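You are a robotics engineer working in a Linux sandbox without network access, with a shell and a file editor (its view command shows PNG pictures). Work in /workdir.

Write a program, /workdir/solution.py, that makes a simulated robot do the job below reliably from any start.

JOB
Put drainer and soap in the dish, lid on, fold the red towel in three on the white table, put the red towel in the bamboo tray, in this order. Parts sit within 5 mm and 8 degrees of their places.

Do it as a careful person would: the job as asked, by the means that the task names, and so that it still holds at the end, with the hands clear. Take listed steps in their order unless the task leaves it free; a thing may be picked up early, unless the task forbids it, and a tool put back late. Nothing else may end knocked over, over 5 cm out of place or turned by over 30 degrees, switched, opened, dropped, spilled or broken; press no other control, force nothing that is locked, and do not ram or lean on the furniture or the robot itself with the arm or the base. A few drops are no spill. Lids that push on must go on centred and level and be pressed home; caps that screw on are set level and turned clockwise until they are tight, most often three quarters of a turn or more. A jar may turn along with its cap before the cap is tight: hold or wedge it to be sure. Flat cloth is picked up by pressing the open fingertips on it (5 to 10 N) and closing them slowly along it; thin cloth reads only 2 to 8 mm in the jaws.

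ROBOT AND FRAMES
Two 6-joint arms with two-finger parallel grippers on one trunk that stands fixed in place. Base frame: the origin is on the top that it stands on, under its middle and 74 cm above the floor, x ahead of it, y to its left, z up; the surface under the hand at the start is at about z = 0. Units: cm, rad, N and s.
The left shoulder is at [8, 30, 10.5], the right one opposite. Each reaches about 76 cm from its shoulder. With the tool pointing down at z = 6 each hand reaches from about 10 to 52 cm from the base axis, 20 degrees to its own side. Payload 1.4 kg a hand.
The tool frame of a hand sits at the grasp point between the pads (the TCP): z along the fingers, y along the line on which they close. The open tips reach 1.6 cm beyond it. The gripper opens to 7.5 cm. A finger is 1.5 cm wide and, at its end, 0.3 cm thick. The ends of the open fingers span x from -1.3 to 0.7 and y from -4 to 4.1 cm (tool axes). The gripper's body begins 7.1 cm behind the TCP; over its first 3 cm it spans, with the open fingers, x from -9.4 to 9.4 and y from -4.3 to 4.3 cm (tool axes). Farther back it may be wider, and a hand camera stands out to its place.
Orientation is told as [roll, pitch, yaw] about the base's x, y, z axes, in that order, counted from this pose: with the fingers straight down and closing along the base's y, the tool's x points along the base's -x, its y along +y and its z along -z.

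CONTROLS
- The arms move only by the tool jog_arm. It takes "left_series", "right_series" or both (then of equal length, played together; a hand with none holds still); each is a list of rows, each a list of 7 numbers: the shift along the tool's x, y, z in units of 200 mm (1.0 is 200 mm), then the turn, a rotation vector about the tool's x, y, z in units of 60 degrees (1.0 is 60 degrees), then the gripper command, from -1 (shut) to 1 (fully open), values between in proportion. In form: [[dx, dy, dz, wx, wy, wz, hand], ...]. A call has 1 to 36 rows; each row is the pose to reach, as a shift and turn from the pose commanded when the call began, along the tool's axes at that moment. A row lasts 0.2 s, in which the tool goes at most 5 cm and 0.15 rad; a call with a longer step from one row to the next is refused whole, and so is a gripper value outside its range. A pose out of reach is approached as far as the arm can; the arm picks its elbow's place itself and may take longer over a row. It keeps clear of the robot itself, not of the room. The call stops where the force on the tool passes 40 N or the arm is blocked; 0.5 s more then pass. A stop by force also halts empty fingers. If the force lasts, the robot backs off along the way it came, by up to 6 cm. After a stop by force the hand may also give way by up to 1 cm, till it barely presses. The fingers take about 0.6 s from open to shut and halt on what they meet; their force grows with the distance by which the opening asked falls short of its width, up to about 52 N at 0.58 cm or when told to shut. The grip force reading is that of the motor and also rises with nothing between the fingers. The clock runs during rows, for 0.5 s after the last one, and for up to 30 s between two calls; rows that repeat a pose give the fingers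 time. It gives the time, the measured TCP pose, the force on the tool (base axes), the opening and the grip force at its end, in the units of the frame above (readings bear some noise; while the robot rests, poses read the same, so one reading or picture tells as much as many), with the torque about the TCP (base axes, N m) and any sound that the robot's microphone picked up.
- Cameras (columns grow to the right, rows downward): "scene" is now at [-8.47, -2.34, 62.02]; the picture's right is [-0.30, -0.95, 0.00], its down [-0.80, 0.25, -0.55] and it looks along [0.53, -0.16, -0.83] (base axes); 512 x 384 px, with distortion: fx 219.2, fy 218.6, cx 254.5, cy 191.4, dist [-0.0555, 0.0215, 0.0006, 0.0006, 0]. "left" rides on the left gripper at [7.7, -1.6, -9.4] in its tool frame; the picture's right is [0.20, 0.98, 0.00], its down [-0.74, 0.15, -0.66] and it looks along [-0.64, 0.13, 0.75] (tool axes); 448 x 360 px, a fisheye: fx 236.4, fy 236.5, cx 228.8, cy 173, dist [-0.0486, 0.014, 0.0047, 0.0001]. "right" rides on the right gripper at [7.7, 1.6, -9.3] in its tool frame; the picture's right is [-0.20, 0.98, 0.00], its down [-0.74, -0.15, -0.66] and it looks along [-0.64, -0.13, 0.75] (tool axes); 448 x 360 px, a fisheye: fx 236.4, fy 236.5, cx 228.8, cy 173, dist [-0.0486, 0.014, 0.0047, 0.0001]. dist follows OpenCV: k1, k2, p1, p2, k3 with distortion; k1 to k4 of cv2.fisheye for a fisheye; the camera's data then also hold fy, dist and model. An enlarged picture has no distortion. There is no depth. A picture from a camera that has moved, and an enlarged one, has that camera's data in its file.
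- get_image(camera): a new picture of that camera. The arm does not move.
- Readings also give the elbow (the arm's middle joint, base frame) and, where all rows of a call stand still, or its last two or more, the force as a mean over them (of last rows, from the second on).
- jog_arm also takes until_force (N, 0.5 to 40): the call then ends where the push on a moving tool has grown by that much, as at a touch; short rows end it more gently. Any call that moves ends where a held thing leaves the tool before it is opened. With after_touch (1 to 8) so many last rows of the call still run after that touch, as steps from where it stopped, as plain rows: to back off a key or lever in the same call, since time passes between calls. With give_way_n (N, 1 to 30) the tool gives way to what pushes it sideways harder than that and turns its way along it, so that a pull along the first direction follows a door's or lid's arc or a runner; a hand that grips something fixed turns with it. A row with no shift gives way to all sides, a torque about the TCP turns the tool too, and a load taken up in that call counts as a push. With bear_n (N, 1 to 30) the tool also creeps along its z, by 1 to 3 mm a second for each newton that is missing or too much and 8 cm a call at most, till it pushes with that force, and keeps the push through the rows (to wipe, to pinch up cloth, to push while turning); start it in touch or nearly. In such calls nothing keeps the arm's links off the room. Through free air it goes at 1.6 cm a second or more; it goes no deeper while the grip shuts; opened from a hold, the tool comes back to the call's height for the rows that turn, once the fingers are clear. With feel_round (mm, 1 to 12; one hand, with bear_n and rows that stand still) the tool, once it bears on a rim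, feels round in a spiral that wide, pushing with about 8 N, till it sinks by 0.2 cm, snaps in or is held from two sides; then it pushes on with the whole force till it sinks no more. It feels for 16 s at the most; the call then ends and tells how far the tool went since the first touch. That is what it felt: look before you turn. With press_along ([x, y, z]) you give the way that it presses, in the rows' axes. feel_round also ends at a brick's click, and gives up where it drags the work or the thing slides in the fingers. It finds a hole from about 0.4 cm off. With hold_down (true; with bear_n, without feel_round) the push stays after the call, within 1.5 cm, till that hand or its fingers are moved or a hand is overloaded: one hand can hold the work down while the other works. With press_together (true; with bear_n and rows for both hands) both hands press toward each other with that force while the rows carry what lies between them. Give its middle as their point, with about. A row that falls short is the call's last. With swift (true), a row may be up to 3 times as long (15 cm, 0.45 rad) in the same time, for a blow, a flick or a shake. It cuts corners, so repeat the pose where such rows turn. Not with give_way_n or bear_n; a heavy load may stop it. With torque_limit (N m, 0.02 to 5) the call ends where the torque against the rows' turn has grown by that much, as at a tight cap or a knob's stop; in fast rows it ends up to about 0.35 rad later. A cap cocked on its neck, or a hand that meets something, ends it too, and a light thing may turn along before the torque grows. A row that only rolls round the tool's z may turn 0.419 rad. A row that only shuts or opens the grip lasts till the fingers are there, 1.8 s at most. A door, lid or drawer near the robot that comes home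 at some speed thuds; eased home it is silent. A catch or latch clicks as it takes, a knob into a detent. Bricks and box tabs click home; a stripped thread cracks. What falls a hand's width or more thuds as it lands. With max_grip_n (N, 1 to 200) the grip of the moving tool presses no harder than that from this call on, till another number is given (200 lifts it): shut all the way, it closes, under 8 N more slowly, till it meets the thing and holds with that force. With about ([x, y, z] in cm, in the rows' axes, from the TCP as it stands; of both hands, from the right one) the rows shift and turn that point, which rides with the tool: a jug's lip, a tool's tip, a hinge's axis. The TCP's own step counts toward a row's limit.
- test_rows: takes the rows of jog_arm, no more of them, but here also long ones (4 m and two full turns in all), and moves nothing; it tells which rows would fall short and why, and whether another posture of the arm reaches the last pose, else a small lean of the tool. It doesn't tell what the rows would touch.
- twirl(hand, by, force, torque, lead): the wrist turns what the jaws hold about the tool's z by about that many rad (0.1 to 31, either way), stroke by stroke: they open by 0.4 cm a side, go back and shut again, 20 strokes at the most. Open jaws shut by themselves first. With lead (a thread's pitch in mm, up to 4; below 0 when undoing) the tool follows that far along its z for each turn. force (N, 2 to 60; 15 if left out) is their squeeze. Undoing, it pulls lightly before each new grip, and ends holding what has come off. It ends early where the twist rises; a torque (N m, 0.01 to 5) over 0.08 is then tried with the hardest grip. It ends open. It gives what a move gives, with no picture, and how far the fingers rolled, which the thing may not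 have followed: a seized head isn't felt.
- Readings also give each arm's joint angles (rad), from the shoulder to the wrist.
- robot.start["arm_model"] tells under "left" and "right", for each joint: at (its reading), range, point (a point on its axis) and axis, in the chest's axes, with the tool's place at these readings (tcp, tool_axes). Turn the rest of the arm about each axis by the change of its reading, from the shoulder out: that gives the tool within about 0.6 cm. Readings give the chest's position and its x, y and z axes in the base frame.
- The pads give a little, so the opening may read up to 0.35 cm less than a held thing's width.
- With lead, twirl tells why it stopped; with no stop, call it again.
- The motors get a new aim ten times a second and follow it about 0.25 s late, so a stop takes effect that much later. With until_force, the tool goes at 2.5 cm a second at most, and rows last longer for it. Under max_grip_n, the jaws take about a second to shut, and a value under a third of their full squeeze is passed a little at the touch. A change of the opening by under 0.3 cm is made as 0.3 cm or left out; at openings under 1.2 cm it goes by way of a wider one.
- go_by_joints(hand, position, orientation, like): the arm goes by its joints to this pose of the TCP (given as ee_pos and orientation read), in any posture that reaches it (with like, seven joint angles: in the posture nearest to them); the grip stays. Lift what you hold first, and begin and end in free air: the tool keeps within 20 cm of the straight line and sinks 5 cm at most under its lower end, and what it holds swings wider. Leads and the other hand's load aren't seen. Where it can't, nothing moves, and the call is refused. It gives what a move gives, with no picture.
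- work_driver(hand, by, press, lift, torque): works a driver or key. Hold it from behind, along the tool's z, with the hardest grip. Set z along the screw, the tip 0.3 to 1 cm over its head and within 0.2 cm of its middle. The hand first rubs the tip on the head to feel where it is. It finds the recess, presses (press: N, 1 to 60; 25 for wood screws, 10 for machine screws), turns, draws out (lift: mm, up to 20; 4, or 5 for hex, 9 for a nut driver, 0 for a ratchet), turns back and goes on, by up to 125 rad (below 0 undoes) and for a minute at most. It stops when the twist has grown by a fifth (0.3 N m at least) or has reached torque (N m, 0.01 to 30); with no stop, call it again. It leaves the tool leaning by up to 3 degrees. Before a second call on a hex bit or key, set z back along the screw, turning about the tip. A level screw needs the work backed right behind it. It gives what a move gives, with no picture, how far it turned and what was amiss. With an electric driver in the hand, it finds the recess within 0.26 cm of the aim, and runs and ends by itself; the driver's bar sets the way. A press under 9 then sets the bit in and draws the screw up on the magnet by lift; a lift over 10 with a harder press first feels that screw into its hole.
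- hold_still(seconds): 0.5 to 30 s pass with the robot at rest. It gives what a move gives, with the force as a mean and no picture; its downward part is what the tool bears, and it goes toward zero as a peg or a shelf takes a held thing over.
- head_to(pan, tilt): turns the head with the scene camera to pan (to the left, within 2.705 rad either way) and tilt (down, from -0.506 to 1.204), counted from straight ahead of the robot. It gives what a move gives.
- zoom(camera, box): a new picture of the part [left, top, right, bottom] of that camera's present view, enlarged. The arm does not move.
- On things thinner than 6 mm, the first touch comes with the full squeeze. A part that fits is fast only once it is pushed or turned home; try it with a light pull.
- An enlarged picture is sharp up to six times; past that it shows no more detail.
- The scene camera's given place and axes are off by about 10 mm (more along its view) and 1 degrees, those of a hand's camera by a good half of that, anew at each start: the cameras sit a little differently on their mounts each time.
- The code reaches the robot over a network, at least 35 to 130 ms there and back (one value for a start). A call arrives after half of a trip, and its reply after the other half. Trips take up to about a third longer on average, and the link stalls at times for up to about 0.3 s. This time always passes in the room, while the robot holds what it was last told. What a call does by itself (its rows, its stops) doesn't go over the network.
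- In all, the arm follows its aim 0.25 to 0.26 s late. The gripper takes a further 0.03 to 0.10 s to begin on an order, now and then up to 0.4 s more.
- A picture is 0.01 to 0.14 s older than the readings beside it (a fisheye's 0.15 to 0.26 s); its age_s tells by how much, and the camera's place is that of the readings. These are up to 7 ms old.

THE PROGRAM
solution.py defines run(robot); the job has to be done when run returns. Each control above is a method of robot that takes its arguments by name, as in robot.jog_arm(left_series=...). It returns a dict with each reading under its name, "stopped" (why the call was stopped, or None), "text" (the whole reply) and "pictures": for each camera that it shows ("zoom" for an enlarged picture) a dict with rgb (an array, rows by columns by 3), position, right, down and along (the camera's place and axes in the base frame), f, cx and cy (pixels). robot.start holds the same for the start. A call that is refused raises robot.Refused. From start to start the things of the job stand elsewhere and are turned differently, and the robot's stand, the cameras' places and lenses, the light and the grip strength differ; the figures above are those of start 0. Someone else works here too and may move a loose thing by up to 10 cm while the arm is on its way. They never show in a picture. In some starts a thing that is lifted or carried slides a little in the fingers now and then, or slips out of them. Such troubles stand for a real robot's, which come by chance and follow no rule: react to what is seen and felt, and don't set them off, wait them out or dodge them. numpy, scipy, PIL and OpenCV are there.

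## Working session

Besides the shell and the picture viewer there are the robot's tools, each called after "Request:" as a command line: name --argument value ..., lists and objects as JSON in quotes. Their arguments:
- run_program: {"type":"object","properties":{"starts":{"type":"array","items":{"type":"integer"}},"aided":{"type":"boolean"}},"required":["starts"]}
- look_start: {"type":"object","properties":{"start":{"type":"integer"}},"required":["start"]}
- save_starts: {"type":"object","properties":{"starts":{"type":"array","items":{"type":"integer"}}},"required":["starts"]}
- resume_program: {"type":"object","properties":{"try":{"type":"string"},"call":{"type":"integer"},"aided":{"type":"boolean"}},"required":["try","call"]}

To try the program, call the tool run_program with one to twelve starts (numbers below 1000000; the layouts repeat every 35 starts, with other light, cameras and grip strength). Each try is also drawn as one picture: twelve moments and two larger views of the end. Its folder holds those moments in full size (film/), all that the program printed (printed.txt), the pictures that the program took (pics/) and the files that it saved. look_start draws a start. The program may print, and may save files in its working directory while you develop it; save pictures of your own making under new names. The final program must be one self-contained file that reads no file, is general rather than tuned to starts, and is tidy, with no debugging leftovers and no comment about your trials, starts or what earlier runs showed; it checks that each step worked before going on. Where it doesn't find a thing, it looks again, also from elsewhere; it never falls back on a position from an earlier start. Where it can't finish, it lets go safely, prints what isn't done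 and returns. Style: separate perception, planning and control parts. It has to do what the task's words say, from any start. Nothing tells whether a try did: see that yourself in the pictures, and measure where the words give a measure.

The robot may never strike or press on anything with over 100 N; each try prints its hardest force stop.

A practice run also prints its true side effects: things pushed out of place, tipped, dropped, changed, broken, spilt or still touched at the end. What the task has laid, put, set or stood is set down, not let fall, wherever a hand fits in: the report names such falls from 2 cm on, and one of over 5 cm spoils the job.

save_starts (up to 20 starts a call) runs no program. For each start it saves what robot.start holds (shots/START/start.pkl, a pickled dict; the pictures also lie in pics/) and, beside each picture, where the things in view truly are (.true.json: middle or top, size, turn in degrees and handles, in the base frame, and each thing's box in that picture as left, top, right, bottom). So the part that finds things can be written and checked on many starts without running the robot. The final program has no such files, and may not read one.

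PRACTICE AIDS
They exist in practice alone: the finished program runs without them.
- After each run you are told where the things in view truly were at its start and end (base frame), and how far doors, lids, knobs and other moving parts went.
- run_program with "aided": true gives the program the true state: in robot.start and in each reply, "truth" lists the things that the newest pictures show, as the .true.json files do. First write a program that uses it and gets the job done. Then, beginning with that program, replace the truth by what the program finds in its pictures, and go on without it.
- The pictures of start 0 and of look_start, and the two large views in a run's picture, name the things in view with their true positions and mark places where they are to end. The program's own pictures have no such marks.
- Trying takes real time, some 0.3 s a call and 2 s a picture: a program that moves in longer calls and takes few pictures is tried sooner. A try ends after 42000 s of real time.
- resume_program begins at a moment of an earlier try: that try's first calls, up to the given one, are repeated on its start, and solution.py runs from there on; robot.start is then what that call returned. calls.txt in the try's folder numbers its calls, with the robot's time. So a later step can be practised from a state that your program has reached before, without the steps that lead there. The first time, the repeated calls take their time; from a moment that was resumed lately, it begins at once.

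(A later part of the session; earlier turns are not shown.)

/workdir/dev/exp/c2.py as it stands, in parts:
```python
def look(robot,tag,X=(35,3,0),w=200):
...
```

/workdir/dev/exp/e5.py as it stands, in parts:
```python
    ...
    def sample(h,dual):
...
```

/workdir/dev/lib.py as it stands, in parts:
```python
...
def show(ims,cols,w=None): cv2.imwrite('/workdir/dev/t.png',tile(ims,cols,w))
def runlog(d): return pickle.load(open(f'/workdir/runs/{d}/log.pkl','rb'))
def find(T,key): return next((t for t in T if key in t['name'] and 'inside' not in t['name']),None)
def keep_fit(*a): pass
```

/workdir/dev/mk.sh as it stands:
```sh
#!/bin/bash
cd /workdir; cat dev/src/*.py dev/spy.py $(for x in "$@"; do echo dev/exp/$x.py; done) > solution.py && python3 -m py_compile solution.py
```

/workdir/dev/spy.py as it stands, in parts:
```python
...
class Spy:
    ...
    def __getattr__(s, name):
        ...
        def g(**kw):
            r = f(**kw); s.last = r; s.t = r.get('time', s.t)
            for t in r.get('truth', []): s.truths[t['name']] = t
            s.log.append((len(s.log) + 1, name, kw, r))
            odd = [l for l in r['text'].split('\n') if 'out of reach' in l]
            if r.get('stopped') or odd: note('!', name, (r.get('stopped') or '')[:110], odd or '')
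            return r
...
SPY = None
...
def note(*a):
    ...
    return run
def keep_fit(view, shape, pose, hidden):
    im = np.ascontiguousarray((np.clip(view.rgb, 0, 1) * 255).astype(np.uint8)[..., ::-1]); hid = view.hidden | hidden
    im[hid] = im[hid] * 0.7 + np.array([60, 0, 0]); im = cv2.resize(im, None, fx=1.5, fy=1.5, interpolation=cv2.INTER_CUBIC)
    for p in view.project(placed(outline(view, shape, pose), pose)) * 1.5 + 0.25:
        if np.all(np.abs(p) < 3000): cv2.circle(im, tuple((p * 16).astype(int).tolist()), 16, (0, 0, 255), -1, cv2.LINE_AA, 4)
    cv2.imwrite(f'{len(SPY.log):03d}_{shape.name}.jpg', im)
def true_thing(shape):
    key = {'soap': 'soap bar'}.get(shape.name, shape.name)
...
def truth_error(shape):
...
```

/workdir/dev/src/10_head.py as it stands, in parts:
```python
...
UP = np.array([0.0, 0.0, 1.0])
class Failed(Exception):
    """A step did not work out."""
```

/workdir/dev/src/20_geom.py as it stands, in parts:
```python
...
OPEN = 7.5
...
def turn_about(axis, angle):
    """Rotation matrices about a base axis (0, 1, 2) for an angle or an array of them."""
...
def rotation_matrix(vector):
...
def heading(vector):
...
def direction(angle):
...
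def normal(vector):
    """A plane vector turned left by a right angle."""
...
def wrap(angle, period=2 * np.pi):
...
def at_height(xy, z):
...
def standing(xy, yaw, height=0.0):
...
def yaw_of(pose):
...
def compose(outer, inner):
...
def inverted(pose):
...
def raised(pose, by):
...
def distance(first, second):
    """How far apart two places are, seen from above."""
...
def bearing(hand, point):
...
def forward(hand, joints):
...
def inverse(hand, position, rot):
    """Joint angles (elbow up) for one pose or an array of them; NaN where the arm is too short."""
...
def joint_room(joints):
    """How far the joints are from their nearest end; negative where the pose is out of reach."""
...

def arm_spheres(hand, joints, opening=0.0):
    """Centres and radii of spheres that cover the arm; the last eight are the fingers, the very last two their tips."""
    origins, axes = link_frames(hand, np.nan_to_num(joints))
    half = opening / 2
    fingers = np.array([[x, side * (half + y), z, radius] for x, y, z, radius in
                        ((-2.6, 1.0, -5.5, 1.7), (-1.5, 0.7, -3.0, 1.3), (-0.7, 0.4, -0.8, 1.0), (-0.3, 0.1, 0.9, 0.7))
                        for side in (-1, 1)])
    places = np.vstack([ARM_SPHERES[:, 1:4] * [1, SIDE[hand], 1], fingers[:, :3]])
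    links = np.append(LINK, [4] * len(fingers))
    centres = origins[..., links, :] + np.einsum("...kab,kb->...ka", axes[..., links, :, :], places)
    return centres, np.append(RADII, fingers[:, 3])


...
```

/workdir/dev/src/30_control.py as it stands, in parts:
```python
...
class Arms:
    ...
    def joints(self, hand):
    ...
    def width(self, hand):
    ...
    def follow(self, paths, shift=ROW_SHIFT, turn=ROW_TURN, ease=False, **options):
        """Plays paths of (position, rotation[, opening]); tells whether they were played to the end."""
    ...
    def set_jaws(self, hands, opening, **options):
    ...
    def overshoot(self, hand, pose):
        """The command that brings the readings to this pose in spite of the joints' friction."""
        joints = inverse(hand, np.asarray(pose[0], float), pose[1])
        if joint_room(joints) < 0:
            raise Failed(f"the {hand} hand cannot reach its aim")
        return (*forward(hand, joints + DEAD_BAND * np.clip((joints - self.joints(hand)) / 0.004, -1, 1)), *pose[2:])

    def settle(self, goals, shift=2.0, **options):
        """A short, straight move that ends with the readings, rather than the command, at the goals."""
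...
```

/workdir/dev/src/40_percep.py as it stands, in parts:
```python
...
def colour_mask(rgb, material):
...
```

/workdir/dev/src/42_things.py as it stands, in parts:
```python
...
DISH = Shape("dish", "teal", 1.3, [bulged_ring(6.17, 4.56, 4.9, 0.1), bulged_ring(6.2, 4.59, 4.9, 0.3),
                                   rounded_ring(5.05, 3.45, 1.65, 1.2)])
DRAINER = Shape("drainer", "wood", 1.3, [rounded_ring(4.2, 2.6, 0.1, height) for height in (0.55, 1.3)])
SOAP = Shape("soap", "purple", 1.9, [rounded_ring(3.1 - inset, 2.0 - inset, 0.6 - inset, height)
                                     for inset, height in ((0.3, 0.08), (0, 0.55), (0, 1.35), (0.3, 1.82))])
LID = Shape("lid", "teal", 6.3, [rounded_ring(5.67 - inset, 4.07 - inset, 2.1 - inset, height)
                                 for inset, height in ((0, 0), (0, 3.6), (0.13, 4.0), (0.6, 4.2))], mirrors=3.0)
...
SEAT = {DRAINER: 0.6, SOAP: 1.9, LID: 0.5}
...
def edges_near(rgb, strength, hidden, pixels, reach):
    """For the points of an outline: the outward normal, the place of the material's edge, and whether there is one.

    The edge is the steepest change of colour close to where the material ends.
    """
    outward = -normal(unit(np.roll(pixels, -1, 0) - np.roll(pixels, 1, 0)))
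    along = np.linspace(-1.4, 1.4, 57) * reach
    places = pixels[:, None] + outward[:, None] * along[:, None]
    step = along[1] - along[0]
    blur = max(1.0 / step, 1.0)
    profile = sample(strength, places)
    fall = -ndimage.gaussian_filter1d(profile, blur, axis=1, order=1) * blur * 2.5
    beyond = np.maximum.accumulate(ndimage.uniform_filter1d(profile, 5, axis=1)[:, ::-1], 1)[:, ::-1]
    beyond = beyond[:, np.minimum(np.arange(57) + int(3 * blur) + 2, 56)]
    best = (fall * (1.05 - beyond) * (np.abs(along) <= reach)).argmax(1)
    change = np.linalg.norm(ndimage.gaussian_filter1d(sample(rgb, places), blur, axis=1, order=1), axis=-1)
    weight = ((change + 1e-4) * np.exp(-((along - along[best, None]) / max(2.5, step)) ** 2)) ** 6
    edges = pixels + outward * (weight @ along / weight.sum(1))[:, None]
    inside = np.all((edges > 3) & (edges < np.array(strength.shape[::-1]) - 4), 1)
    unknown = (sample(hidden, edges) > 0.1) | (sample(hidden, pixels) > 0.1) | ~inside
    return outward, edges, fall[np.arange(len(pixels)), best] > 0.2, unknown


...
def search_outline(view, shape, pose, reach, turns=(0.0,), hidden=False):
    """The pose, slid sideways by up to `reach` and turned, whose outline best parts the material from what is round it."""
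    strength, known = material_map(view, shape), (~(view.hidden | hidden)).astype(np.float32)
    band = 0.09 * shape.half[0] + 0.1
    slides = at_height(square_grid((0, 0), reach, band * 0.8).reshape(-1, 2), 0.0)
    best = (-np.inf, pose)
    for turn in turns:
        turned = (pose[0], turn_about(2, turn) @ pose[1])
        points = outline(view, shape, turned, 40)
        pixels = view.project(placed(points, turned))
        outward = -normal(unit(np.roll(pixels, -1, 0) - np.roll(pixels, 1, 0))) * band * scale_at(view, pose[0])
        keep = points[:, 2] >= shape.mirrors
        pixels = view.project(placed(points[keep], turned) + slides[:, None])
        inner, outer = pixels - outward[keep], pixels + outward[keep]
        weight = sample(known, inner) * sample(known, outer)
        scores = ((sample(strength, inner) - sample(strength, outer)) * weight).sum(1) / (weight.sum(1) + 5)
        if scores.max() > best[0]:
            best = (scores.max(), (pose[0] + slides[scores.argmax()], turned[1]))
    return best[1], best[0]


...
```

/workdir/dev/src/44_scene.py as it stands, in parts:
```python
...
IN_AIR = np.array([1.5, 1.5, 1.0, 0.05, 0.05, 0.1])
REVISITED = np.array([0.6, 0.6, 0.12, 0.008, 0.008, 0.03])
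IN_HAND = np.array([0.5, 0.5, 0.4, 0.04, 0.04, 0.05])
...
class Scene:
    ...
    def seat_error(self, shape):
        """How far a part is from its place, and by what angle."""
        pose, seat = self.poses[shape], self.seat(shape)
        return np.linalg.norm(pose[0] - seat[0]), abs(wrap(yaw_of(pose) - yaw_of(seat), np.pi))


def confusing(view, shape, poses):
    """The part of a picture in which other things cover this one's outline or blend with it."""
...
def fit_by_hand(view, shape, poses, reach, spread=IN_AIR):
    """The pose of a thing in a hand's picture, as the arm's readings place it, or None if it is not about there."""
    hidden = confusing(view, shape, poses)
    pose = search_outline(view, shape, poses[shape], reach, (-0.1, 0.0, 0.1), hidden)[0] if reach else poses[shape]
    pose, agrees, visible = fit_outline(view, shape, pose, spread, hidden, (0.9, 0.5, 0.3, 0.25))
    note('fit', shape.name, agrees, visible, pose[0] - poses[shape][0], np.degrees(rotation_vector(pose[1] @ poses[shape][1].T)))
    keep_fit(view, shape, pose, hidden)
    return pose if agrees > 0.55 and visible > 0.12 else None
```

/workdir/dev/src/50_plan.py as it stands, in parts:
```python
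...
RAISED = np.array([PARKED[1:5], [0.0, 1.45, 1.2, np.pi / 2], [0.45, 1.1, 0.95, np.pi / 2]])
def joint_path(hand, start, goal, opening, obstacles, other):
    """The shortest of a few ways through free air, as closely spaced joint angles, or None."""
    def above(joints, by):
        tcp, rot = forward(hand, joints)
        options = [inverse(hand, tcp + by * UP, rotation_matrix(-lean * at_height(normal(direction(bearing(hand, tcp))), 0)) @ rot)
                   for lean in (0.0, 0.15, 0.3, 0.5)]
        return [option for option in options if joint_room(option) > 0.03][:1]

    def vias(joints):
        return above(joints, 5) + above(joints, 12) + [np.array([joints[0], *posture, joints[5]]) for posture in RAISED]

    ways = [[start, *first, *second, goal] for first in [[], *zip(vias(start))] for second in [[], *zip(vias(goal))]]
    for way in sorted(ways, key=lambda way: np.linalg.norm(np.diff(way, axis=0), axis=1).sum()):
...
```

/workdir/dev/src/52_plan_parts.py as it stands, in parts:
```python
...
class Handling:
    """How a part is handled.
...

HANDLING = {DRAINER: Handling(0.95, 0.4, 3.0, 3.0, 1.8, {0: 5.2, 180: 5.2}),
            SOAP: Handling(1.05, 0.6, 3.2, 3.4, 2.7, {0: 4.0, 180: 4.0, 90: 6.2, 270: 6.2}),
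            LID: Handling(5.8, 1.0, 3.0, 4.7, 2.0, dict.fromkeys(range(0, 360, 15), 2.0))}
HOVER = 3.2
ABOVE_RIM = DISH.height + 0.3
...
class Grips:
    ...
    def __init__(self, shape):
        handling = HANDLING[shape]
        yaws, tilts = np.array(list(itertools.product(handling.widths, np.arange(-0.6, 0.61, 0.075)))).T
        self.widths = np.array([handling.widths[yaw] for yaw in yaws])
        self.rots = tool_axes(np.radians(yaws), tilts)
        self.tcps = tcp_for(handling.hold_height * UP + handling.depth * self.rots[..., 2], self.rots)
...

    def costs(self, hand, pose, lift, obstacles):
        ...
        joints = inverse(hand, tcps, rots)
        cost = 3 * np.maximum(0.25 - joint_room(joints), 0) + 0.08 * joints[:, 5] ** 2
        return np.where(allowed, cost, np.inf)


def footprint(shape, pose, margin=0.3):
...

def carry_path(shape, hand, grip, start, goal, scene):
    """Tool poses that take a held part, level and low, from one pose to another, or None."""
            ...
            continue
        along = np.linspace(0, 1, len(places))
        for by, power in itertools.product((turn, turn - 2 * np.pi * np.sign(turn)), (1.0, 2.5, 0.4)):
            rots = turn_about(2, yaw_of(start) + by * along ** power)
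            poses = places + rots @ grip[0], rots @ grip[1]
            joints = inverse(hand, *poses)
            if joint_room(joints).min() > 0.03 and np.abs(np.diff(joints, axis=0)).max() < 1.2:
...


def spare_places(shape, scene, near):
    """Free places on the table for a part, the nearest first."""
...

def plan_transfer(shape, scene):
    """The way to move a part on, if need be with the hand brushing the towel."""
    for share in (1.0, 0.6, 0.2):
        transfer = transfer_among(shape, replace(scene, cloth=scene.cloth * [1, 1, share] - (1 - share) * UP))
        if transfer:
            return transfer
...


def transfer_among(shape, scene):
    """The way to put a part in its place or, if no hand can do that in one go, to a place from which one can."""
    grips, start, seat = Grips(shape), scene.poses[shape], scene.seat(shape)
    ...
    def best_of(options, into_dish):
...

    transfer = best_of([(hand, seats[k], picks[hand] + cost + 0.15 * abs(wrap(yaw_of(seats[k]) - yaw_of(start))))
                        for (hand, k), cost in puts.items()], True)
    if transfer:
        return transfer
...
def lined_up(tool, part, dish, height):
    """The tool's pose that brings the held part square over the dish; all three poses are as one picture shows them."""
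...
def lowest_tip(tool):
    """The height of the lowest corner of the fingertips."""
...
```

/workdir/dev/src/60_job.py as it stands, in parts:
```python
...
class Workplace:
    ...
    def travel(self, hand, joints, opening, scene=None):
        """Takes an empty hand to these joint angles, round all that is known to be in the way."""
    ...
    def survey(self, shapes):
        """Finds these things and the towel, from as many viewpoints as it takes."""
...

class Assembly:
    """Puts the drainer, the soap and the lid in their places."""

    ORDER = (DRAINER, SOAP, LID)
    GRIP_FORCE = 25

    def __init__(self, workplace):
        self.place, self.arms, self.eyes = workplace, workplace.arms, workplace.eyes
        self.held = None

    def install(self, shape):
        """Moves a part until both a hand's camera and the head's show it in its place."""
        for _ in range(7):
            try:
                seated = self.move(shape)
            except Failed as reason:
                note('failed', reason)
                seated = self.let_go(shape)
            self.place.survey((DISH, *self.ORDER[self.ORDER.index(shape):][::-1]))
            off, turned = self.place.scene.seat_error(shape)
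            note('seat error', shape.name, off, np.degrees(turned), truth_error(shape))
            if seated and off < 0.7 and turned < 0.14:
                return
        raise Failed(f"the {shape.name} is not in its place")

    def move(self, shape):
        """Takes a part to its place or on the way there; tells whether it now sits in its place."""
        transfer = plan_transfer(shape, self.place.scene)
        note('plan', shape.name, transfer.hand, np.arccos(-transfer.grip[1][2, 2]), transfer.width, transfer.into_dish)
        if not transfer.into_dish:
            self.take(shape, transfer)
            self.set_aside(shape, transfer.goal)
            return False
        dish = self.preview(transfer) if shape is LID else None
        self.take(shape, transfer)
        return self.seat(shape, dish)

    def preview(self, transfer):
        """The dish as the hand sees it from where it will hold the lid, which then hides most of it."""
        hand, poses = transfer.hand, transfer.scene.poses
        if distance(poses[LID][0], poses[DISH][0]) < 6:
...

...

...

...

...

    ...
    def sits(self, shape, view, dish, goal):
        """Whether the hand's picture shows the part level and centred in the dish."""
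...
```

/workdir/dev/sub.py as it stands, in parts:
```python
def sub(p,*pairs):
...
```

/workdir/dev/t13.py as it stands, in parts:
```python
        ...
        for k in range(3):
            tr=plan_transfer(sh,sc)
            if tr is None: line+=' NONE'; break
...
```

View /workdir/dev/t.png

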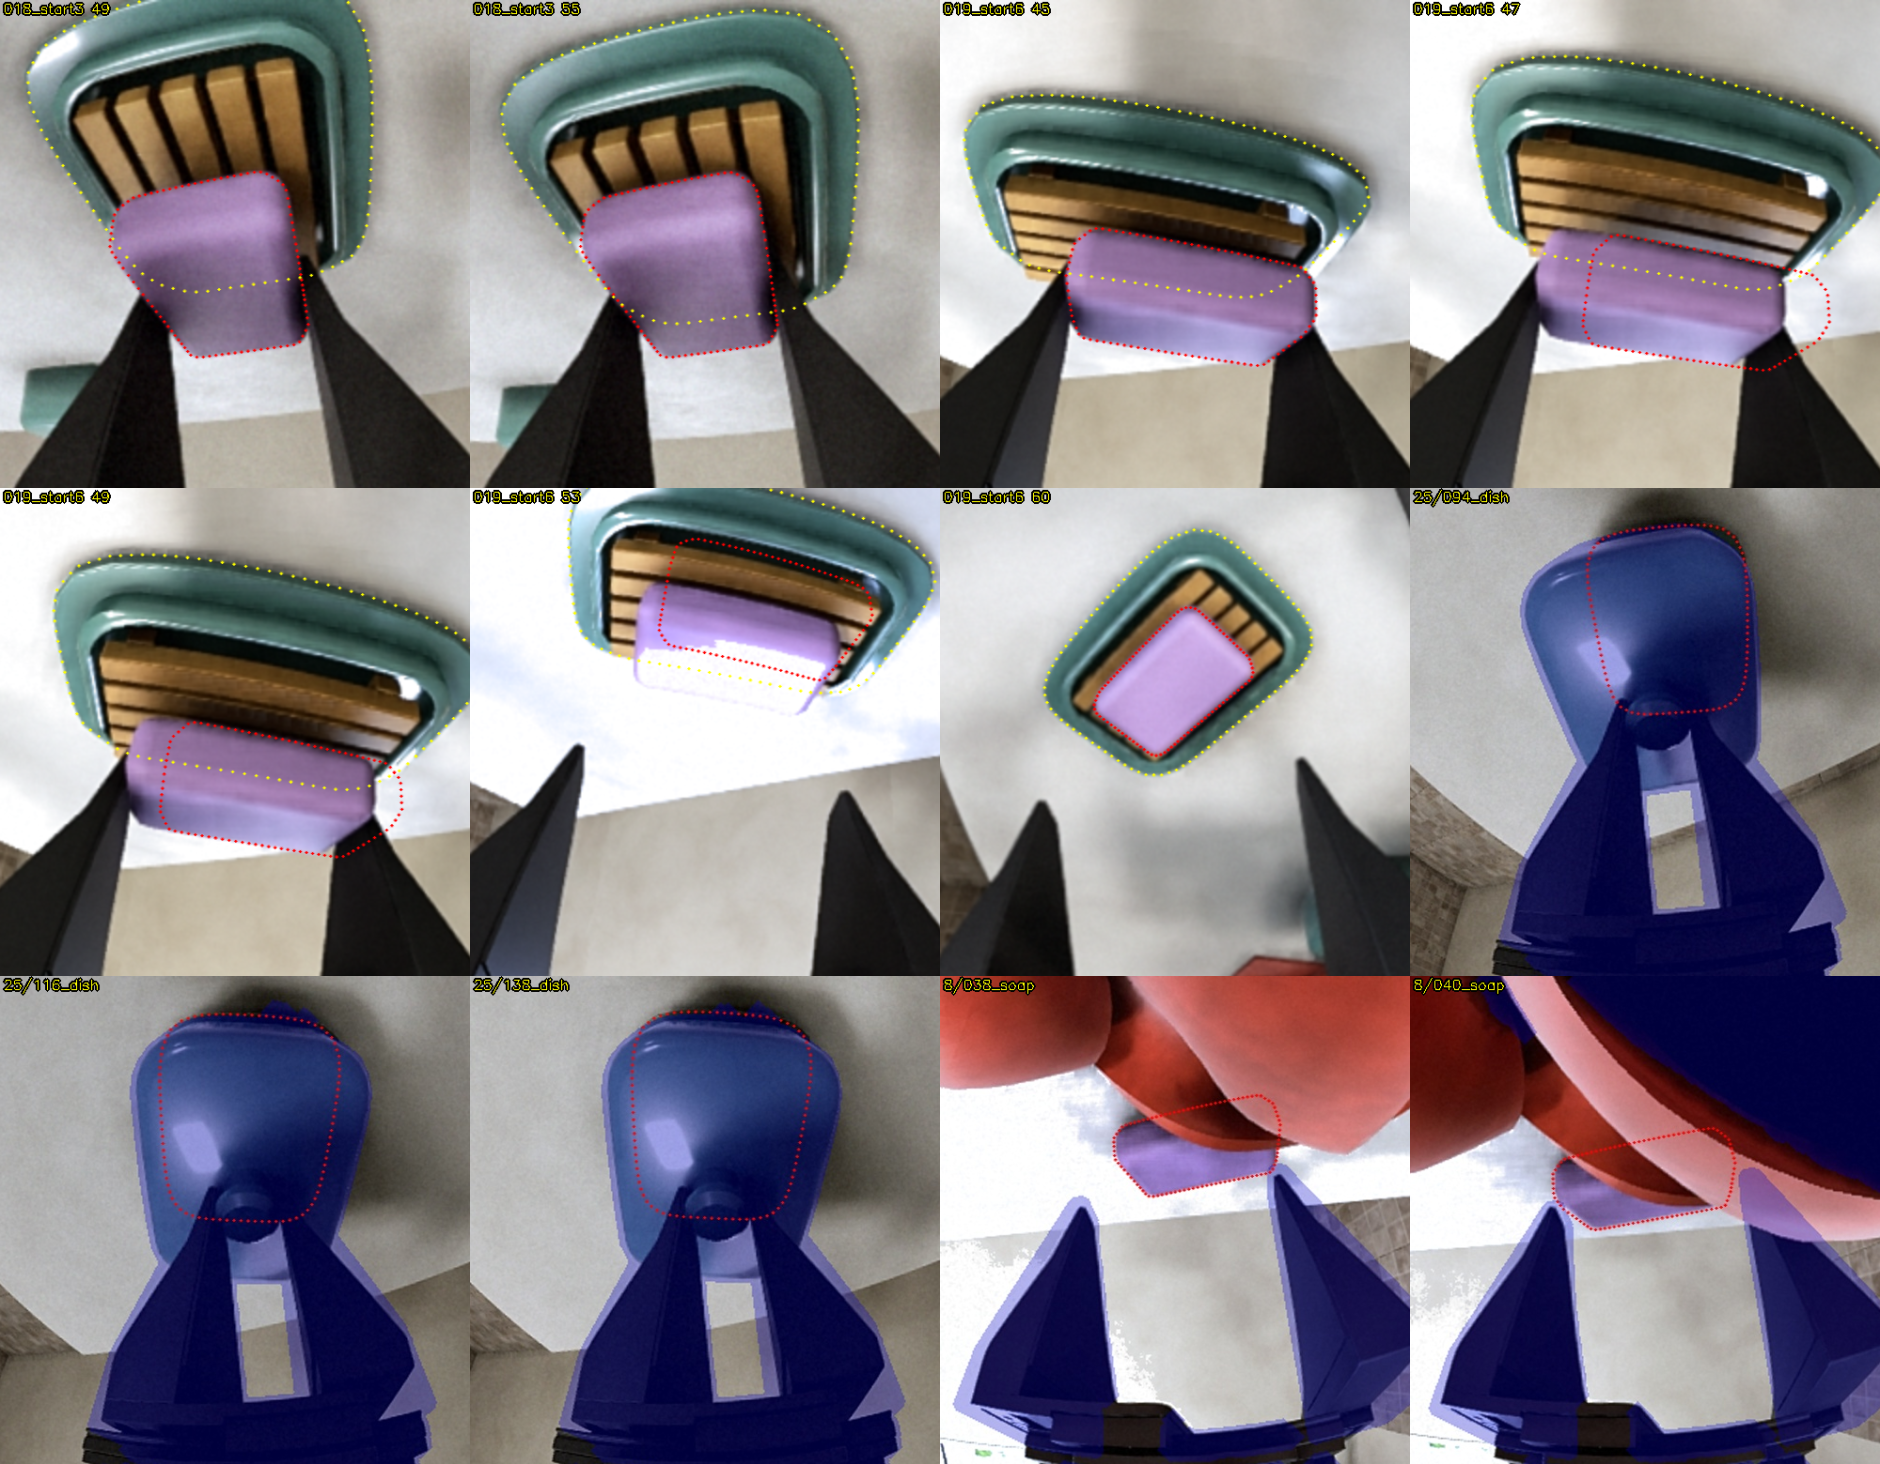

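```bash
cd /workdir && for s in 6 8 16 26 25; do echo == $s; sed -n '/plan lid/,$p' runs/019_start$s/out.txt | grep -E "fit dish|relative|SITS" | cut -c1-150 | head -14; done
```

```text
== 6
60 56s/144 fit dish 1.00 1.00 [0.43,0.54,-0.26] [-0.38,-0.71,4.36]
70 67s/174 fit dish 1.00 0.42 [0.02,0.0,0.01] [-0.01,0.01,-0.58]
70 67s/174 relative [-0.07,-0.31,5.05] [0.57,0.69,-0.0] -4.16 true [0.02,-0.32,5.05,-4.00,1]
72 68s/178 fit dish 1.00 0.38 [0.11,0.15,0.0] [-0.0,0.01,-0.11]
72 68s/178 relative [-0.11,-0.02,4.66] [0.66,0.59,-0.0] -0.64 true [0.00,0.00,4.65,0.00,1]
74 70s/183 fit dish 1.00 0.43 [0.06,0.08,-0.0] [-0.0,0.01,-0.49]
74 70s/183 relative [-0.07,-0.06,1.8] [0.41,0.84,-0.0] 0.43 true [0.07,-0.12,1.85,1.00,2]
79 76s/204 fit dish 1.00 0.23 [0.45,-0.28,-0.0] [0.0,-0.0,-0.44]
79 76s/204 SITS lid [0.1,-0.27,0.59] 0.24 0.11 true [0.17,-0.15,0.55,0.00,0]
== 8
123 165s/462 fit dish 0.97 0.99 [0.34,-0.7,-0.01] [-1.64,-2.3,4.69]
133 176s/489 fit dish 1.00 0.36 [0.09,0.1,-0.01] [-0.04,-0.02,-1.02]
133 176s/489 relative [0.24,-0.29,4.09] [0.64,-1.22,0.01] -4.62 true [-0.04,0.36,4.35,-4.00,4]
135 176s/492 fit dish 1.00 0.35 [0.09,0.03,-0.0] [-0.0,-0.0,0.58]
135 176s/492 relative [-0.01,-0.18,4.13] [0.86,-1.67,0.01] -1.49 true [0.23,0.22,4.35,1.00,4]
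137 178s/495 fit dish 1.00 0.36 [0.1,0.14,-0.01] [-0.0,-0.01,0.54]
137 178s/495 relative [-0.03,-0.04,1.34] [0.57,-1.83,0.01] -0.08 true [0.27,0.09,1.55,2.00,4]
142 185s/519 fit dish 1.00 0.32 [0.08,-0.52,-0.0] [0.01,-0.0,-0.43]
142 185s/519 SITS lid [-0.21,0.04,0.53] 1.11 0.45 true [0.18,-0.09,0.55,0.00,0]
== 16
62 54s/166 fit dish 1.00 0.90 [0.28,-0.17,-0.34] [-0.32,-0.22,0.38]
72 66s/202 fit dish 1.00 0.51 [0.02,0.31,-0.02] [-0.03,-0.07,-0.99]
72 66s/202 relative [-0.13,0.79,4.97] [-0.35,-0.22,-0.0] -0.14 true [0.11,-0.85,4.85,-2.00,1]
74 67s/207 fit dish 1.00 0.53 [0.29,0.39,0.01] [-0.05,-0.03,-0.55]
74 67s/207 relative [-0.01,0.1,4.44] [-0.47,0.02,0.0] -0.24 true [0.22,0.01,4.25,-1.00,1]
76 68s/212 fit dish 1.00 0.51 [-0.05,0.34,-0.01] [-0.03,-0.04,-0.25]
76 68s/212 relative [-0.03,0.05,1.08] [0.27,-1.38,0.0] -0.30 true [0.05,-0.09,0.85,-1.00,2]
81 75s/235 fit dish 0.98 0.46 [0.08,-0.06,0.0] [-0.02,-0.02,-0.31]
81 75s/235 SITS lid [-0.12,-0.03,0.71] 0.34 0.01 true [0.18,0.09,0.55,-1.00,0]
== 26
61 57s/178 fit dish 1.00 1.00 [-0.26,-0.2,0.19] [-0.04,0.36,2.42]
71 69s/209 fit dish 1.00 0.30 [-0.05,0.06,0.0] [-0.0,0.0,0.13]
71 69s/209 relative [-0.46,-0.22,4.39] [-0.36,0.68,0.0] -2.85 true [-0.47,-0.20,4.55,-2.00,2]
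73 70s/213 fit dish 1.00 0.28 [-0.14,0.03,-0.0] [-0.0,-0.01,0.02]
73 70s/213 relative [-0.03,0.16,4.54] [0.09,0.52,-0.0] -0.03 true [0.02,0.14,4.65,0.00,2]
75 71s/219 fit dish 1.00 0.29 [0.01,0.04,-0.0] [-0.0,-0.0,0.15]
75 71s/219 relative [-0.0,0.13,1.87] [-0.1,0.28,0.0] -0.22 true [0.02,0.14,2.05,0.00,1]
80 78s/240 fit dish 1.00 0.22 [-0.03,-0.06,-0.0] [-0.0,-0.0,0.11]
80 78s/240 SITS lid [0.18,0.09,0.44] 0.55 0.59 true [0.02,0.14,0.55,0.00,0]
== 25
82 77s/234 fit dish 0.89 1.00 [0.65,-0.44,-0.26] [-0.21,-3.35,-1.24]
92 88s/265 fit dish 0.77 0.14 [-0.7,-0.67,0.0] [0.0,-0.0,5.36]
92 88s/265 relative [-0.06,-1.38,4.71] [1.56,-1.42,0.02] -3.38 true [-0.04,0.45,4.75,2.00,2]
94 89s/270 fit dish 0.60 0.10 [0.04,-0.08,-0.0] [0.0,0.0,-0.01]
104 103s/306 fit dish 0.99 0.93 [0.52,-0.27,-0.36] [-0.83,-2.91,-1.51]
114 112s/333 fit dish 0.92 0.12 [-0.16,0.07,-0.0] [0.0,-0.0,-0.13]
114 112s/333 relative [-0.08,0.08,4.82] [0.33,-1.98,0.0] 1.94 true [0.11,-0.17,4.85,2.00,1]
116 114s/339 fit dish 0.80 0.05 [-0.03,-0.01,0.0] [-0.0,0.0,0.04]
126 128s/380 fit dish 1.00 0.91 [0.63,-0.36,-0.38] [-1.04,-3.37,-1.63]
136 137s/404 fit dish 1.00 0.12 [-0.13,0.16,0.0] [0.0,0.0,-0.0]
136 137s/404 relative [-0.11,0.15,4.84] [-0.05,-2.14,-0.0] 1.60 true [0.16,-0.25,4.75,1.00,1]
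138 139s/408 fit dish 0.91 0.11 [-0.04,0.18,0.0] [0.0,0.0,0.18]
148 153s/440 fit dish 1.00 0.94 [0.6,-0.31,-0.31] [-1.15,-3.1,-1.55]
158 162s/466 fit dish 1.00 0.14 [-0.09,0.1,-0.0] [-0.0,-0.0,-0.12]
```

```bash
cd /workdir && python3 - <<'EOF'
exec(open('/workdir/dev/sub.py').read())
sub('src/42_things.py',
('''    unknown = (sample(hidden, edges) > 0.1) | (sample(hidden, pixels) > 0.1) | ~inside
    return outward, edges, fall[np.arange(len(pixels)), best] > 0.2, unknown
''','''    found, within = fall[np.arange(len(pixels)), best] > 0.2, sample(rgb, pixels - 3 * outward)
    washed_out = ~found & ((within.min(-1) > 0.93) | (within.max(-1) < 0.17))
    return outward, edges, found, (sample(hidden, edges) > 0.1) | (sample(hidden, pixels) > 0.1) | ~inside | washed_out
'''),
('''the outward normal, the place of the material's edge, and whether there is one.

    The edge is the steepest change of colour close to where the material ends.''','''the outward normal, the edge's place, whether there is one, and whether that is unknown.

    The edge is the steepest change of colour close to where the material ends.'''),
("(weight.sum(1) + 5)","(weight.sum(1) + 20)"))
sub('src/44_scene.py',
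('''    """The pose of a thing in a hand's picture, as the arm's readings place it, or None if it is not about there."""
    hidden = confusing(view, shape, poses)
''','''    """The pose of a thing in a hand's picture, as the arm's readings place it.

    It is searched for within `reach` of where it is expected. With no reach, a thing that hardly shows is taken to be
    there.
    """
    hidden = confusing(view, shape, poses) | ndimage.binary_dilation(colour_mask(view.rgb, "red"), iterations=3)
'''),
('''    keep_fit(view, shape, pose, hidden)
    return pose if agrees > 0.55 and visible > 0.12 else None
''','''    keep_fit(view, shape, pose, hidden)
    if visible < 0.16 and not reach:
        return poses[shape]
    if visible < 0.16 or agrees < 0.55:
        raise Failed(f"the {shape.name} is not where it should be")
    return pose
'''))
sub('src/20_geom.py',('''def arm_spheres(hand''','''def leaning(hand, pose, by):
    """The pose with the fingers swung outward, away from the arm's base."""
    return pose[0], rotation_matrix(-by * at_height(normal(direction(bearing(hand, pose[0]))), 0.0)) @ pose[1]


def reaching(hand, pose, most_lean):
    """Joint angles for a pose, with the tool leaning outward as little as it has to; None if that is too much."""
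    options = (inverse(hand, *leaning(hand, pose, lean)) for lean in np.arange(0, most_lean + 1e-6, 0.02))
    return next((joints for joints in options if joint_room(joints) > 0.02), None)


def arm_spheres(hand'''))
sub('src/30_control.py',('''        joints = inverse(hand, np.asarray(pose[0], float), pose[1])
        if joint_room(joints) < 0:
''','''        joints = reaching(hand, pose, 0.16)
        if joints is None:
'''))
sub('src/50_plan.py',('''    def above(joints, by):
        tcp, rot = forward(hand, joints)
        options = [inverse(hand, tcp + by * UP, rotation_matrix(-lean * at_height(normal(direction(bearing(hand, tcp))), 0)) @ rot)
                   for lean in (0.0, 0.15, 0.3, 0.5)]
        return [option for option in options if joint_room(option) > 0.03][:1]

    def vias(joints):
        return above(joints, 5) + above(joints, 12) + [np.array([joints[0], *posture, joints[5]]) for posture in RAISED]
''','''    def vias(joints):
        above = [reaching(hand, raised(forward(hand, joints), by), 0.6) for by in (5, 12)]
        return [via for via in above if via is not None] + [np.array([joints[0], *high, joints[5]]) for high in RAISED]
'''))
sub('src/52_plan_parts.py',
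("Handling(0.95, 0.4,","Handling(0.95, 0.35,"),("Handling(1.05, 0.6,","Handling(1.2, 0.48,"),
("np.arange(-0.6, 0.61, 0.075)","np.arange(-0.675, 0.68, 0.075)"),
('''        cost = 3 * np.maximum(0.25 - joint_room(joints), 0) + 0.08 * joints[:, 5] ** 2
''','''        cost = 3 * np.maximum(0.25 - joint_room(joints), 0) + 0.08 * joints[:, 5] ** 2
        for farther in (1.0, 2.2):
            cost += 0.4 * (joint_room(inverse(hand, tcps + at_height(farther * direction(bearing(hand, tcps)), lift), rots)) < 0.02)
'''),
('''def plan_transfer(shape, scene):
    """The way to move a part on, if need be with the hand brushing the towel."""''','''def plan_transfer(shape, scene, into_dish):
    """The way to move a part, if need be with the hand brushing the towel."""'''),
("(1 - share) * UP))\n","(1 - share) * UP), into_dish)\n"),
('''def transfer_among(shape, scene):
    """The way to put a part in its place or, if no hand can do that in one go, to a place from which one can."""''',
'''def transfer_among(shape, scene, into_dish):
    """The way to put a part in the dish or, if that is not wanted or can't be done in one go, to a place from which it can."""'''),
('''    transfer = best_of([(hand, seats[k], picks[hand] + cost + 0.15 * abs(wrap(yaw_of(seats[k]) - yaw_of(start))))
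                        for (hand, k), cost in puts.items()], True)
''','''    transfer = into_dish and best_of([(hand, seats[k], picks[hand] + cost + 0.15 * abs(wrap(yaw_of(seats[k]) - yaw_of(start))))
                                      for (hand, k), cost in puts.items()], True)
'''))
sub('t13.py',("plan_transfer(sh,sc)","plan_transfer(sh,sc,True)"))
sub('src/44_scene.py',('''        """How far a part is from its place, and by what angle."""
        pose, seat = self.poses[shape], self.seat(shape)
        return np.linalg.norm(pose[0] - seat[0]), abs(wrap(yaw_of(pose) - yaw_of(seat), np.pi))
''','''        """How a part is off its place: in x, in y and in its turn."""
        pose, seat = self.poses[shape], self.seat(shape)
        return np.append((pose[0] - seat[0])[:2], wrap(yaw_of(pose) - yaw_of(seat), np.pi))

    def over_dish(self, shape):
        return distance(self.poses[shape][0], self.poses[DISH][0]) < 5
'''))
p='/workdir/dev/src/60_job.py'; s=open(p).read()
s=s[:s.index("class Assembly:")]+'''class Assembly:
    """Puts the drainer, the soap and the lid in their places."""

    ORDER = (DRAINER, SOAP, LID)
    GRIP_FORCE = 25

    def __init__(self, workplace):
        self.place, self.arms, self.eyes = workplace, workplace.arms, workplace.eyes
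        self.held = None

    def run(self):
        """Moves one part after another until both a hand's camera and the head's show them all in their places."""
        scene, seated = self.place.scene, 0
        for _ in range(14):
            shape = next((later for later in self.ORDER[:seated:-1] if scene.over_dish(later)), self.ORDER[seated])
            try:
                error = self.move(shape, shape is self.ORDER[seated])
            except Failed as reason:
                note('failed', reason)
                error = self.let_go(shape)
            self.place.survey((DISH, LID))
            if not scene.over_dish(LID):
                self.place.survey((SOAP, DRAINER))
            note('seat error', shape.name, scene.seat_error(shape), error, truth_error(shape))
            if error is not None and self.close_enough((error + scene.seat_error(shape)) / 2, 0.42):
                seated += 1
            while not all(self.close_enough(scene.seat_error(part), 0.9) for part in self.ORDER[:seated]) and not scene.over_dish(LID):
                seated -= 1
            if seated == len(self.ORDER):
                return
        raise Failed(f"the {self.ORDER[seated].name} is not in its place")

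    @staticmethod
    def close_enough(error, limit):
        return np.linalg.norm(error[:2]) < limit and abs(error[2]) < limit / 4

    def move(self, shape, into_dish):
        """Takes a part to the dish or to a spare place. If it now sits in the dish, tells how far off it is."""
        transfer = plan_transfer(shape, self.place.scene, into_dish)
        note('plan', shape.name, transfer.hand, np.arccos(-transfer.grip[1][2, 2]), transfer.width, transfer.into_dish)
        dish = self.preview(transfer) if shape is LID and transfer.into_dish else None
        self.take(shape, transfer)
        return self.seat(shape, dish) if transfer.into_dish else self.set_aside(shape, transfer.goal)

    def preview(self, transfer):
        """The dish as the hand sees it from where it will hold the lid, which then hides most of it."""
        hand, scene = transfer.hand, transfer.scene
        over = compose((at_height(transfer.goal[0], HANDLING[LID].over_dish), transfer.goal[1]), transfer.grip)
        self.place.travel(hand, inverse(hand, *over), OPEN, scene)
        return fit_by_hand(self.eyes.look(hand), DISH, scene.poses, 2.0)

    def take(self, shape, transfer):
        """Grips the part where the hand's camera shows it, and lifts it."""
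        hand, poses, start = transfer.hand, dict(transfer.scene.poses), transfer.scene.poses[shape]
        if transfer.scene.over_dish(shape):
            transfer.grip = raised(transfer.grip, max(ABOVE_RIM - lowest_tip(compose(start, transfer.grip)), 0))
        hover = raised(compose(start, transfer.grip), HOVER)
        self.place.travel(hand, reaching(hand, hover, 0.3), OPEN, transfer.scene)
        for reach, height in ((2.0, 1.3), (0.0, 0.0)):
            poses[shape] = fit_by_hand(self.eyes.look(hand), shape, poses, reach)
            self.arms.settle({hand: (*raised(compose(poses[shape], transfer.grip), height), transfer.opening)})
        note('at grip', self.arms.pose(hand)[0] - compose(poses[shape], transfer.grip)[0])
        self.arms.set_jaws([hand], 0.0, max_grip_n=self.GRIP_FORCE)
        self.held = transfer
        if not self.holding():
            self.release()
            raise Failed(f"the fingers did not close on the {shape.name}")
        near_dish = distance(start[0], poses[DISH][0]) < 12
        height = HANDLING[shape].over_dish if near_dish else HANDLING[shape].carry_height
        self.arms.settle({hand: raised(self.arms.pose(hand), height - start[0][2])})
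        transfer.grip = compose(inverted(self.in_hand(shape, self.eyes.look(hand), poses[DISH])), self.arms.pose(hand))

    def holding(self):
        note('width', self.arms.width(self.held.hand), self.arms.reading[self.held.hand + '_gripper_force'])
        return abs(self.arms.width(self.held.hand) - self.held.width) < 0.7

    def held_pose(self):
        return compose(self.arms.pose(self.held.hand), inverted(self.held.grip))

    def in_hand(self, shape, view, dish):
        """Where the picture shows the part that is in the fingers."""
        if not self.holding():
            raise Failed(f"the {shape.name} has slipped")
        return fit_by_hand(view, shape, {**self.held.scene.poses, shape: self.held_pose(), DISH: dish}, 0.0, IN_HAND)

    def carry(self, shape, goal):
        held = self.held
        path = carry_path(shape, held.hand, held.grip, self.held_pose(), goal, held.scene, most_lean=0.12)
        if path is None:
            raise Failed(f"there is no way to carry the {shape.name}")
        if not self.arms.follow({held.hand: path}, shift=3.0):
            raise Failed(f"carrying the {shape.name} was cut short")

    def seat(self, shape, previewed):
        """Carries the part over the dish, lines it up by the hand's camera, sets it down and looks how it sits."""
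        transfer, handling = self.held, HANDLING[shape]
        hand, dish = transfer.hand, previewed or transfer.scene.poses[DISH]
        self.carry(shape, (at_height(transfer.goal[0], handling.over_dish), transfer.goal[1]))
        height = handling.over_dish
        for count in range(8):
            view = self.eyes.look(hand)
            part = self.in_hand(shape, view, dish)
            dish = fit_by_hand(view, DISH, {DISH: previewed or dish, shape: part}, 0.0 if count or previewed else 1.6,
                               REVISITED if previewed else IN_AIR)
            tool, off = self.arms.pose(hand), distance(compose(inverted(dish), part)[0], (0, 0))
            note('relative', compose(inverted(dish), part)[0], np.degrees(wrap(yaw_of(part) - yaw_of(dish), np.pi)), 'true', truth_error(shape))
            if height == handling.last_check and off < 0.12 + 0.025 * count:
                break
            if off < 0.3 + 0.1 * count:
                height = handling.last_check
            self.arms.settle({hand: lined_up(tool, part, dish, height)}, shift=1.0)
        else:
            raise Failed(f"the {shape.name} cannot be lined up")
        tips = lowest_tip(compose(inverted(part), tool))
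        self.arms.settle({hand: lined_up(tool, part, dish, max(SEAT[shape] - 0.05, ABOVE_RIM - tips))}, shift=0.7)
        if shape is LID:
            self.rock(hand)
        self.release()
        self.place.scene.poses[shape] = transfer.goal
        return seating_error(self.eyes.look(hand), shape, dish)

    def rock(self, hand):
        """Presses lightly and goes round in a small circle, so that the lid finds its way over the rim."""
        middle, rot = raised(self.arms.aim[hand], -0.7)
        ring = 0.5 * at_height(direction(np.arange(0, 7.1, 0.785)), 0)
        self.arms.follow({hand: [(middle + step, rot) for step in (0, *ring, 0)]})

    def set_aside(self, shape, goal):
        self.carry(shape, (at_height(goal[0], HANDLING[shape].carry_height), goal[1]))
        self.arms.settle({self.held.hand: compose(raised(goal, -0.3), self.held.grip)}, shift=1.0)
        self.release()
        self.place.scene.poses[shape] = goal

    def release(self):
        """Opens the fingers and lifts them; where something keeps them from opening, tries again a little higher."""
        hand, self.held = self.held.hand, None
        opening = min(self.arms.width(hand) + 1.9, OPEN)
        for _ in range(4):
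            self.arms.set_jaws([hand], opening)
            if self.arms.width(hand) > opening - 0.7:
                break
            note('blocked', self.arms.width(hand))
            self.arms.set_jaws([hand], 0.0)
            self.arms.settle({hand: raised(self.arms.pose(hand), 0.35)})
        self.arms.settle({hand: raised(self.arms.pose(hand), HOVER)}, shift=1.5, max_grip_n=200)

    def let_go(self, shape):
        """After a mishap: sets down what is still in the fingers, on a free place nearby."""
        if self.held and self.arms.width(self.held.hand) > 1.0:
            now = self.held_pose()
            scene = replace(self.held.scene, poses={**self.held.scene.poses, shape: now})
            for xy in spare_places(shape, scene, now[0])[:20]:
                try:
                    return self.set_aside(shape, standing(xy, yaw_of(now)))
                except Failed:
                    continue
        if self.held:
            self.release()
'''
s=s.replace("self.move(shape, shape is self.ORDER[seated])","self.move(shape, shape is self.ORDER[seated] and not scene.over_dish(LID))")
open(p,'w').write(s)
open('/workdir/dev/src/44_scene.py','a').write('''

def seating_error(view, shape, dish):
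    """How a hand's picture shows a part to be off its place in x, in y and in its turn; None if it is not down."""
    part = fit_by_hand(view, shape, {DISH: dish, shape: compose(dish, standing((0, 0), 0.0, SEAT[shape]))}, 0.0, IN_HAND)
    dish = fit_by_hand(view, DISH, {DISH: dish, shape: part}, 0.0, REVISITED)
    offset, rot = compose(inverted(dish), part)
    note('SITS', shape.name, offset, np.degrees(np.arccos(rot[2, 2])), 'true', truth_error(shape))
    if (offset[2] - SEAT[shape]) / 0.5 + np.arccos(rot[2, 2]) / 0.09 > (1.2 if shape is LID else 1.8):
        return None
    return np.append((turn_about(2, yaw_of(dish)) @ offset)[:2], wrap(heading(rot[:, 0]), np.pi))
''')
sub('src/52_plan_parts.py',("def carry_path(shape, hand, grip, start, goal, scene):","def carry_path(shape, hand, grip, start, goal, scene, most_lean=0.0):"),
('''        for by, power in itertools.product((turn, turn - 2 * np.pi * np.sign(turn)), (1.0, 2.5, 0.4)):
            rots = turn_about(2, yaw_of(start) + by * along ** power)
            poses = places + rots @ grip[0], rots @ grip[1]
''','''        for by, power, lean in itertools.product((turn, turn - 2 * np.pi * np.sign(turn)), (1.0, 2.5, 0.4),
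                                                 np.arange(0, most_lean + 1e-6, 0.06)):
            rots = turn_about(2, yaw_of(start) + by * along ** power)
            poses = leaning(hand, (places + rots @ grip[0], rots @ grip[1]), lean)
'''))
sub('spy.py',("s.log.append((len(s.log) + 1, name, kw, r))","s.log.append((len(s.log) + 1, name, kw, {**r, 'pictures': {c: {**p, 'rgb': cv2.imencode('.jpg', p['rgb'], [cv2.IMWRITE_JPEG_QUALITY, 93, cv2.IMWRITE_JPEG_SAMPLING_FACTOR, cv2.IMWRITE_JPEG_SAMPLING_FACTOR_444])[1]} for c, p in r.get('pictures', {}).items()}}))"),
("cv2.imwrite(f'{len(SPY.log):03d}_{shape.name}.jpg', im)","cv2.imwrite(f'{len(SPY.log):03d}_{shape.name}.jpg', im, [cv2.IMWRITE_JPEG_QUALITY, 80])"))
sub('lib.py',("def runlog(d): return pickle.load(open(f'/workdir/runs/{d}/log.pkl','rb'))",'''def runlog(d):
    st,log=pickle.load(open(f'/workdir/runs/{d}/log.pkl','rb'))
    for e in log:
        for p in e[3].get('pictures',{}).values():
            if p['rgb'].ndim<3: p['rgb']=cv2.imdecode(p['rgb'],1)
    return st,log
def u8(v): return np.ascontiguousarray((np.clip(v.rgb,0,1)*255).astype(np.uint8)[...,::-1])'''))
EOF
cat > dev/sum.sh <<'EOF'
#!/bin/bash
# sum.sh RUN PATTERN [N]
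for d in $(ls -d /workdir/runs/$1_start* | sort -t t -k 3 -n); do echo "== ${d##*start} $(tail -1 $d/out.txt | cut -d' ' -f1,2)"; grep -E "$2" $d/out.txt | cut -c1-${W:-170} | head -${3:-12}; done
EOF
chmod +x dev/sum.sh; dev/mk.sh p1 && python3 dev/t13.py | awk '{$2="";$3="";print}' | grep -vE "^[0-9]+ +\| dra R t0.0. w5.2 \| soa R t0.[01]. w4.0 \| lid R t0.[01]. w2.0 0"; python3 dev/fake.py 3 | head -12
```

```text
1   | dra R t0.00 w5.2 | soa R t0.22 w4.0 | lid R t0.00 w2.0 0.3s
3   | dra R t0.00 w5.2 | soa R t0.45 w4.0 | lid R t0.00 w2.0 0.2s
4   | dra R t0.00 w5.2 | soa R t0.22 w4.0 | lid R t0.00 w2.0 0.2s
5   | dra R t0.00 w5.2 | soa R t0.00 w4.0 | lid R t0.22 w2.0 0.2s
6   | dra R t0.00 w5.2 | soa L t0.67 w6.2 | lid R t0.00 w2.0 0.3s
7   | dra R t0.00 w5.2 | soa R t0.30 w4.0 | lid R t0.00 w2.0 0.2s
8   | dra R t0.00 w5.2 | soa R t0.67 w6.2 | lid R t0.00 w2.0 9.9s
9   | dra R t0.15 w5.2 | soa R t0.30 w4.0 | lid R t0.00 w2.0 0.2s
10   | dra R t0.52 w5.2 | soa R t0.67 w6.2 | lid R t0.15 w2.0 0.2s
11   | dra R t0.22 w5.2 | soa R t0.00 w4.0 | lid R t0.00 w2.0 0.2s
16   | dra R t0.37 w5.2 | soa R t0.15 w4.0 | lid R t0.30 w2.0 0.1s
19   | dra R t0.45 w5.2 | soa R t0.22 w4.0 | lid R t0.22 w2.0 0.2s
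25   | dra L t0.60 w5.2 via[ 30. -12.] R t0.00 w5.2 | soa R t0.00 w4.0 | lid R t0.00 w2.0 5.3s
26   | dra R t0.00 w5.2 | soa L t0.07 w4.0 | lid R t0.15 w2.0 0.3s
27   | dra R t0.22 w5.2 | soa R t0.22 w4.0 | lid R t0.00 w2.0 0.2s
29   | dra R t0.00 w5.2 | soa R t0.30 w4.0 | lid R t0.00 w2.0 0.2s
30   | dra R t0.37 w5.2 | soa R t0.00 w4.0 | lid R t0.00 w2.0 0.2s
31   | dra R t0.07 w5.2 | soa L t0.07 w4.0 | lid R t0.00 w2.0 0.4s
32   | dra R t0.30 w5.2 | soa R t0.00 w4.0 | lid R t0.00 w2.0 0.2s
33   | dra R t0.60 w5.2 | soa R t0.52 w4.0 | lid R t0.60 w2.0 0.1s
34   | dra R t0.07 w5.2 | soa R t0.45 w6.2 | lid R t0.00 w2.0 0.2s
9 2s/2 table [25.91,4.98,0.0] 89.00 [0.0,0.0,0.0,0.0,0.0,0.0]
11 2s/2 found tray 0.81 [38.3,34.08,0.0]
12 2s/2 found dish 0.95 [31.58,-19.22,-0.0]
13 2s/2 found lid 0.58 [45.0,-34.05,-0.0]
14 2s/2 found soap 1.00 [51.94,-0.44,0.0]
15 2s/2 found drainer 1.00 [44.65,-15.46,0.0]
15 2s/2 CRASH Traceback (most recent call last):
  File "solution.py", line 1564, in run
    try: f(robot)
         ~^^^^^^^
  File "solution.py", line 1585, in run
    for shape in A.ORDER: A.install(shape)
```

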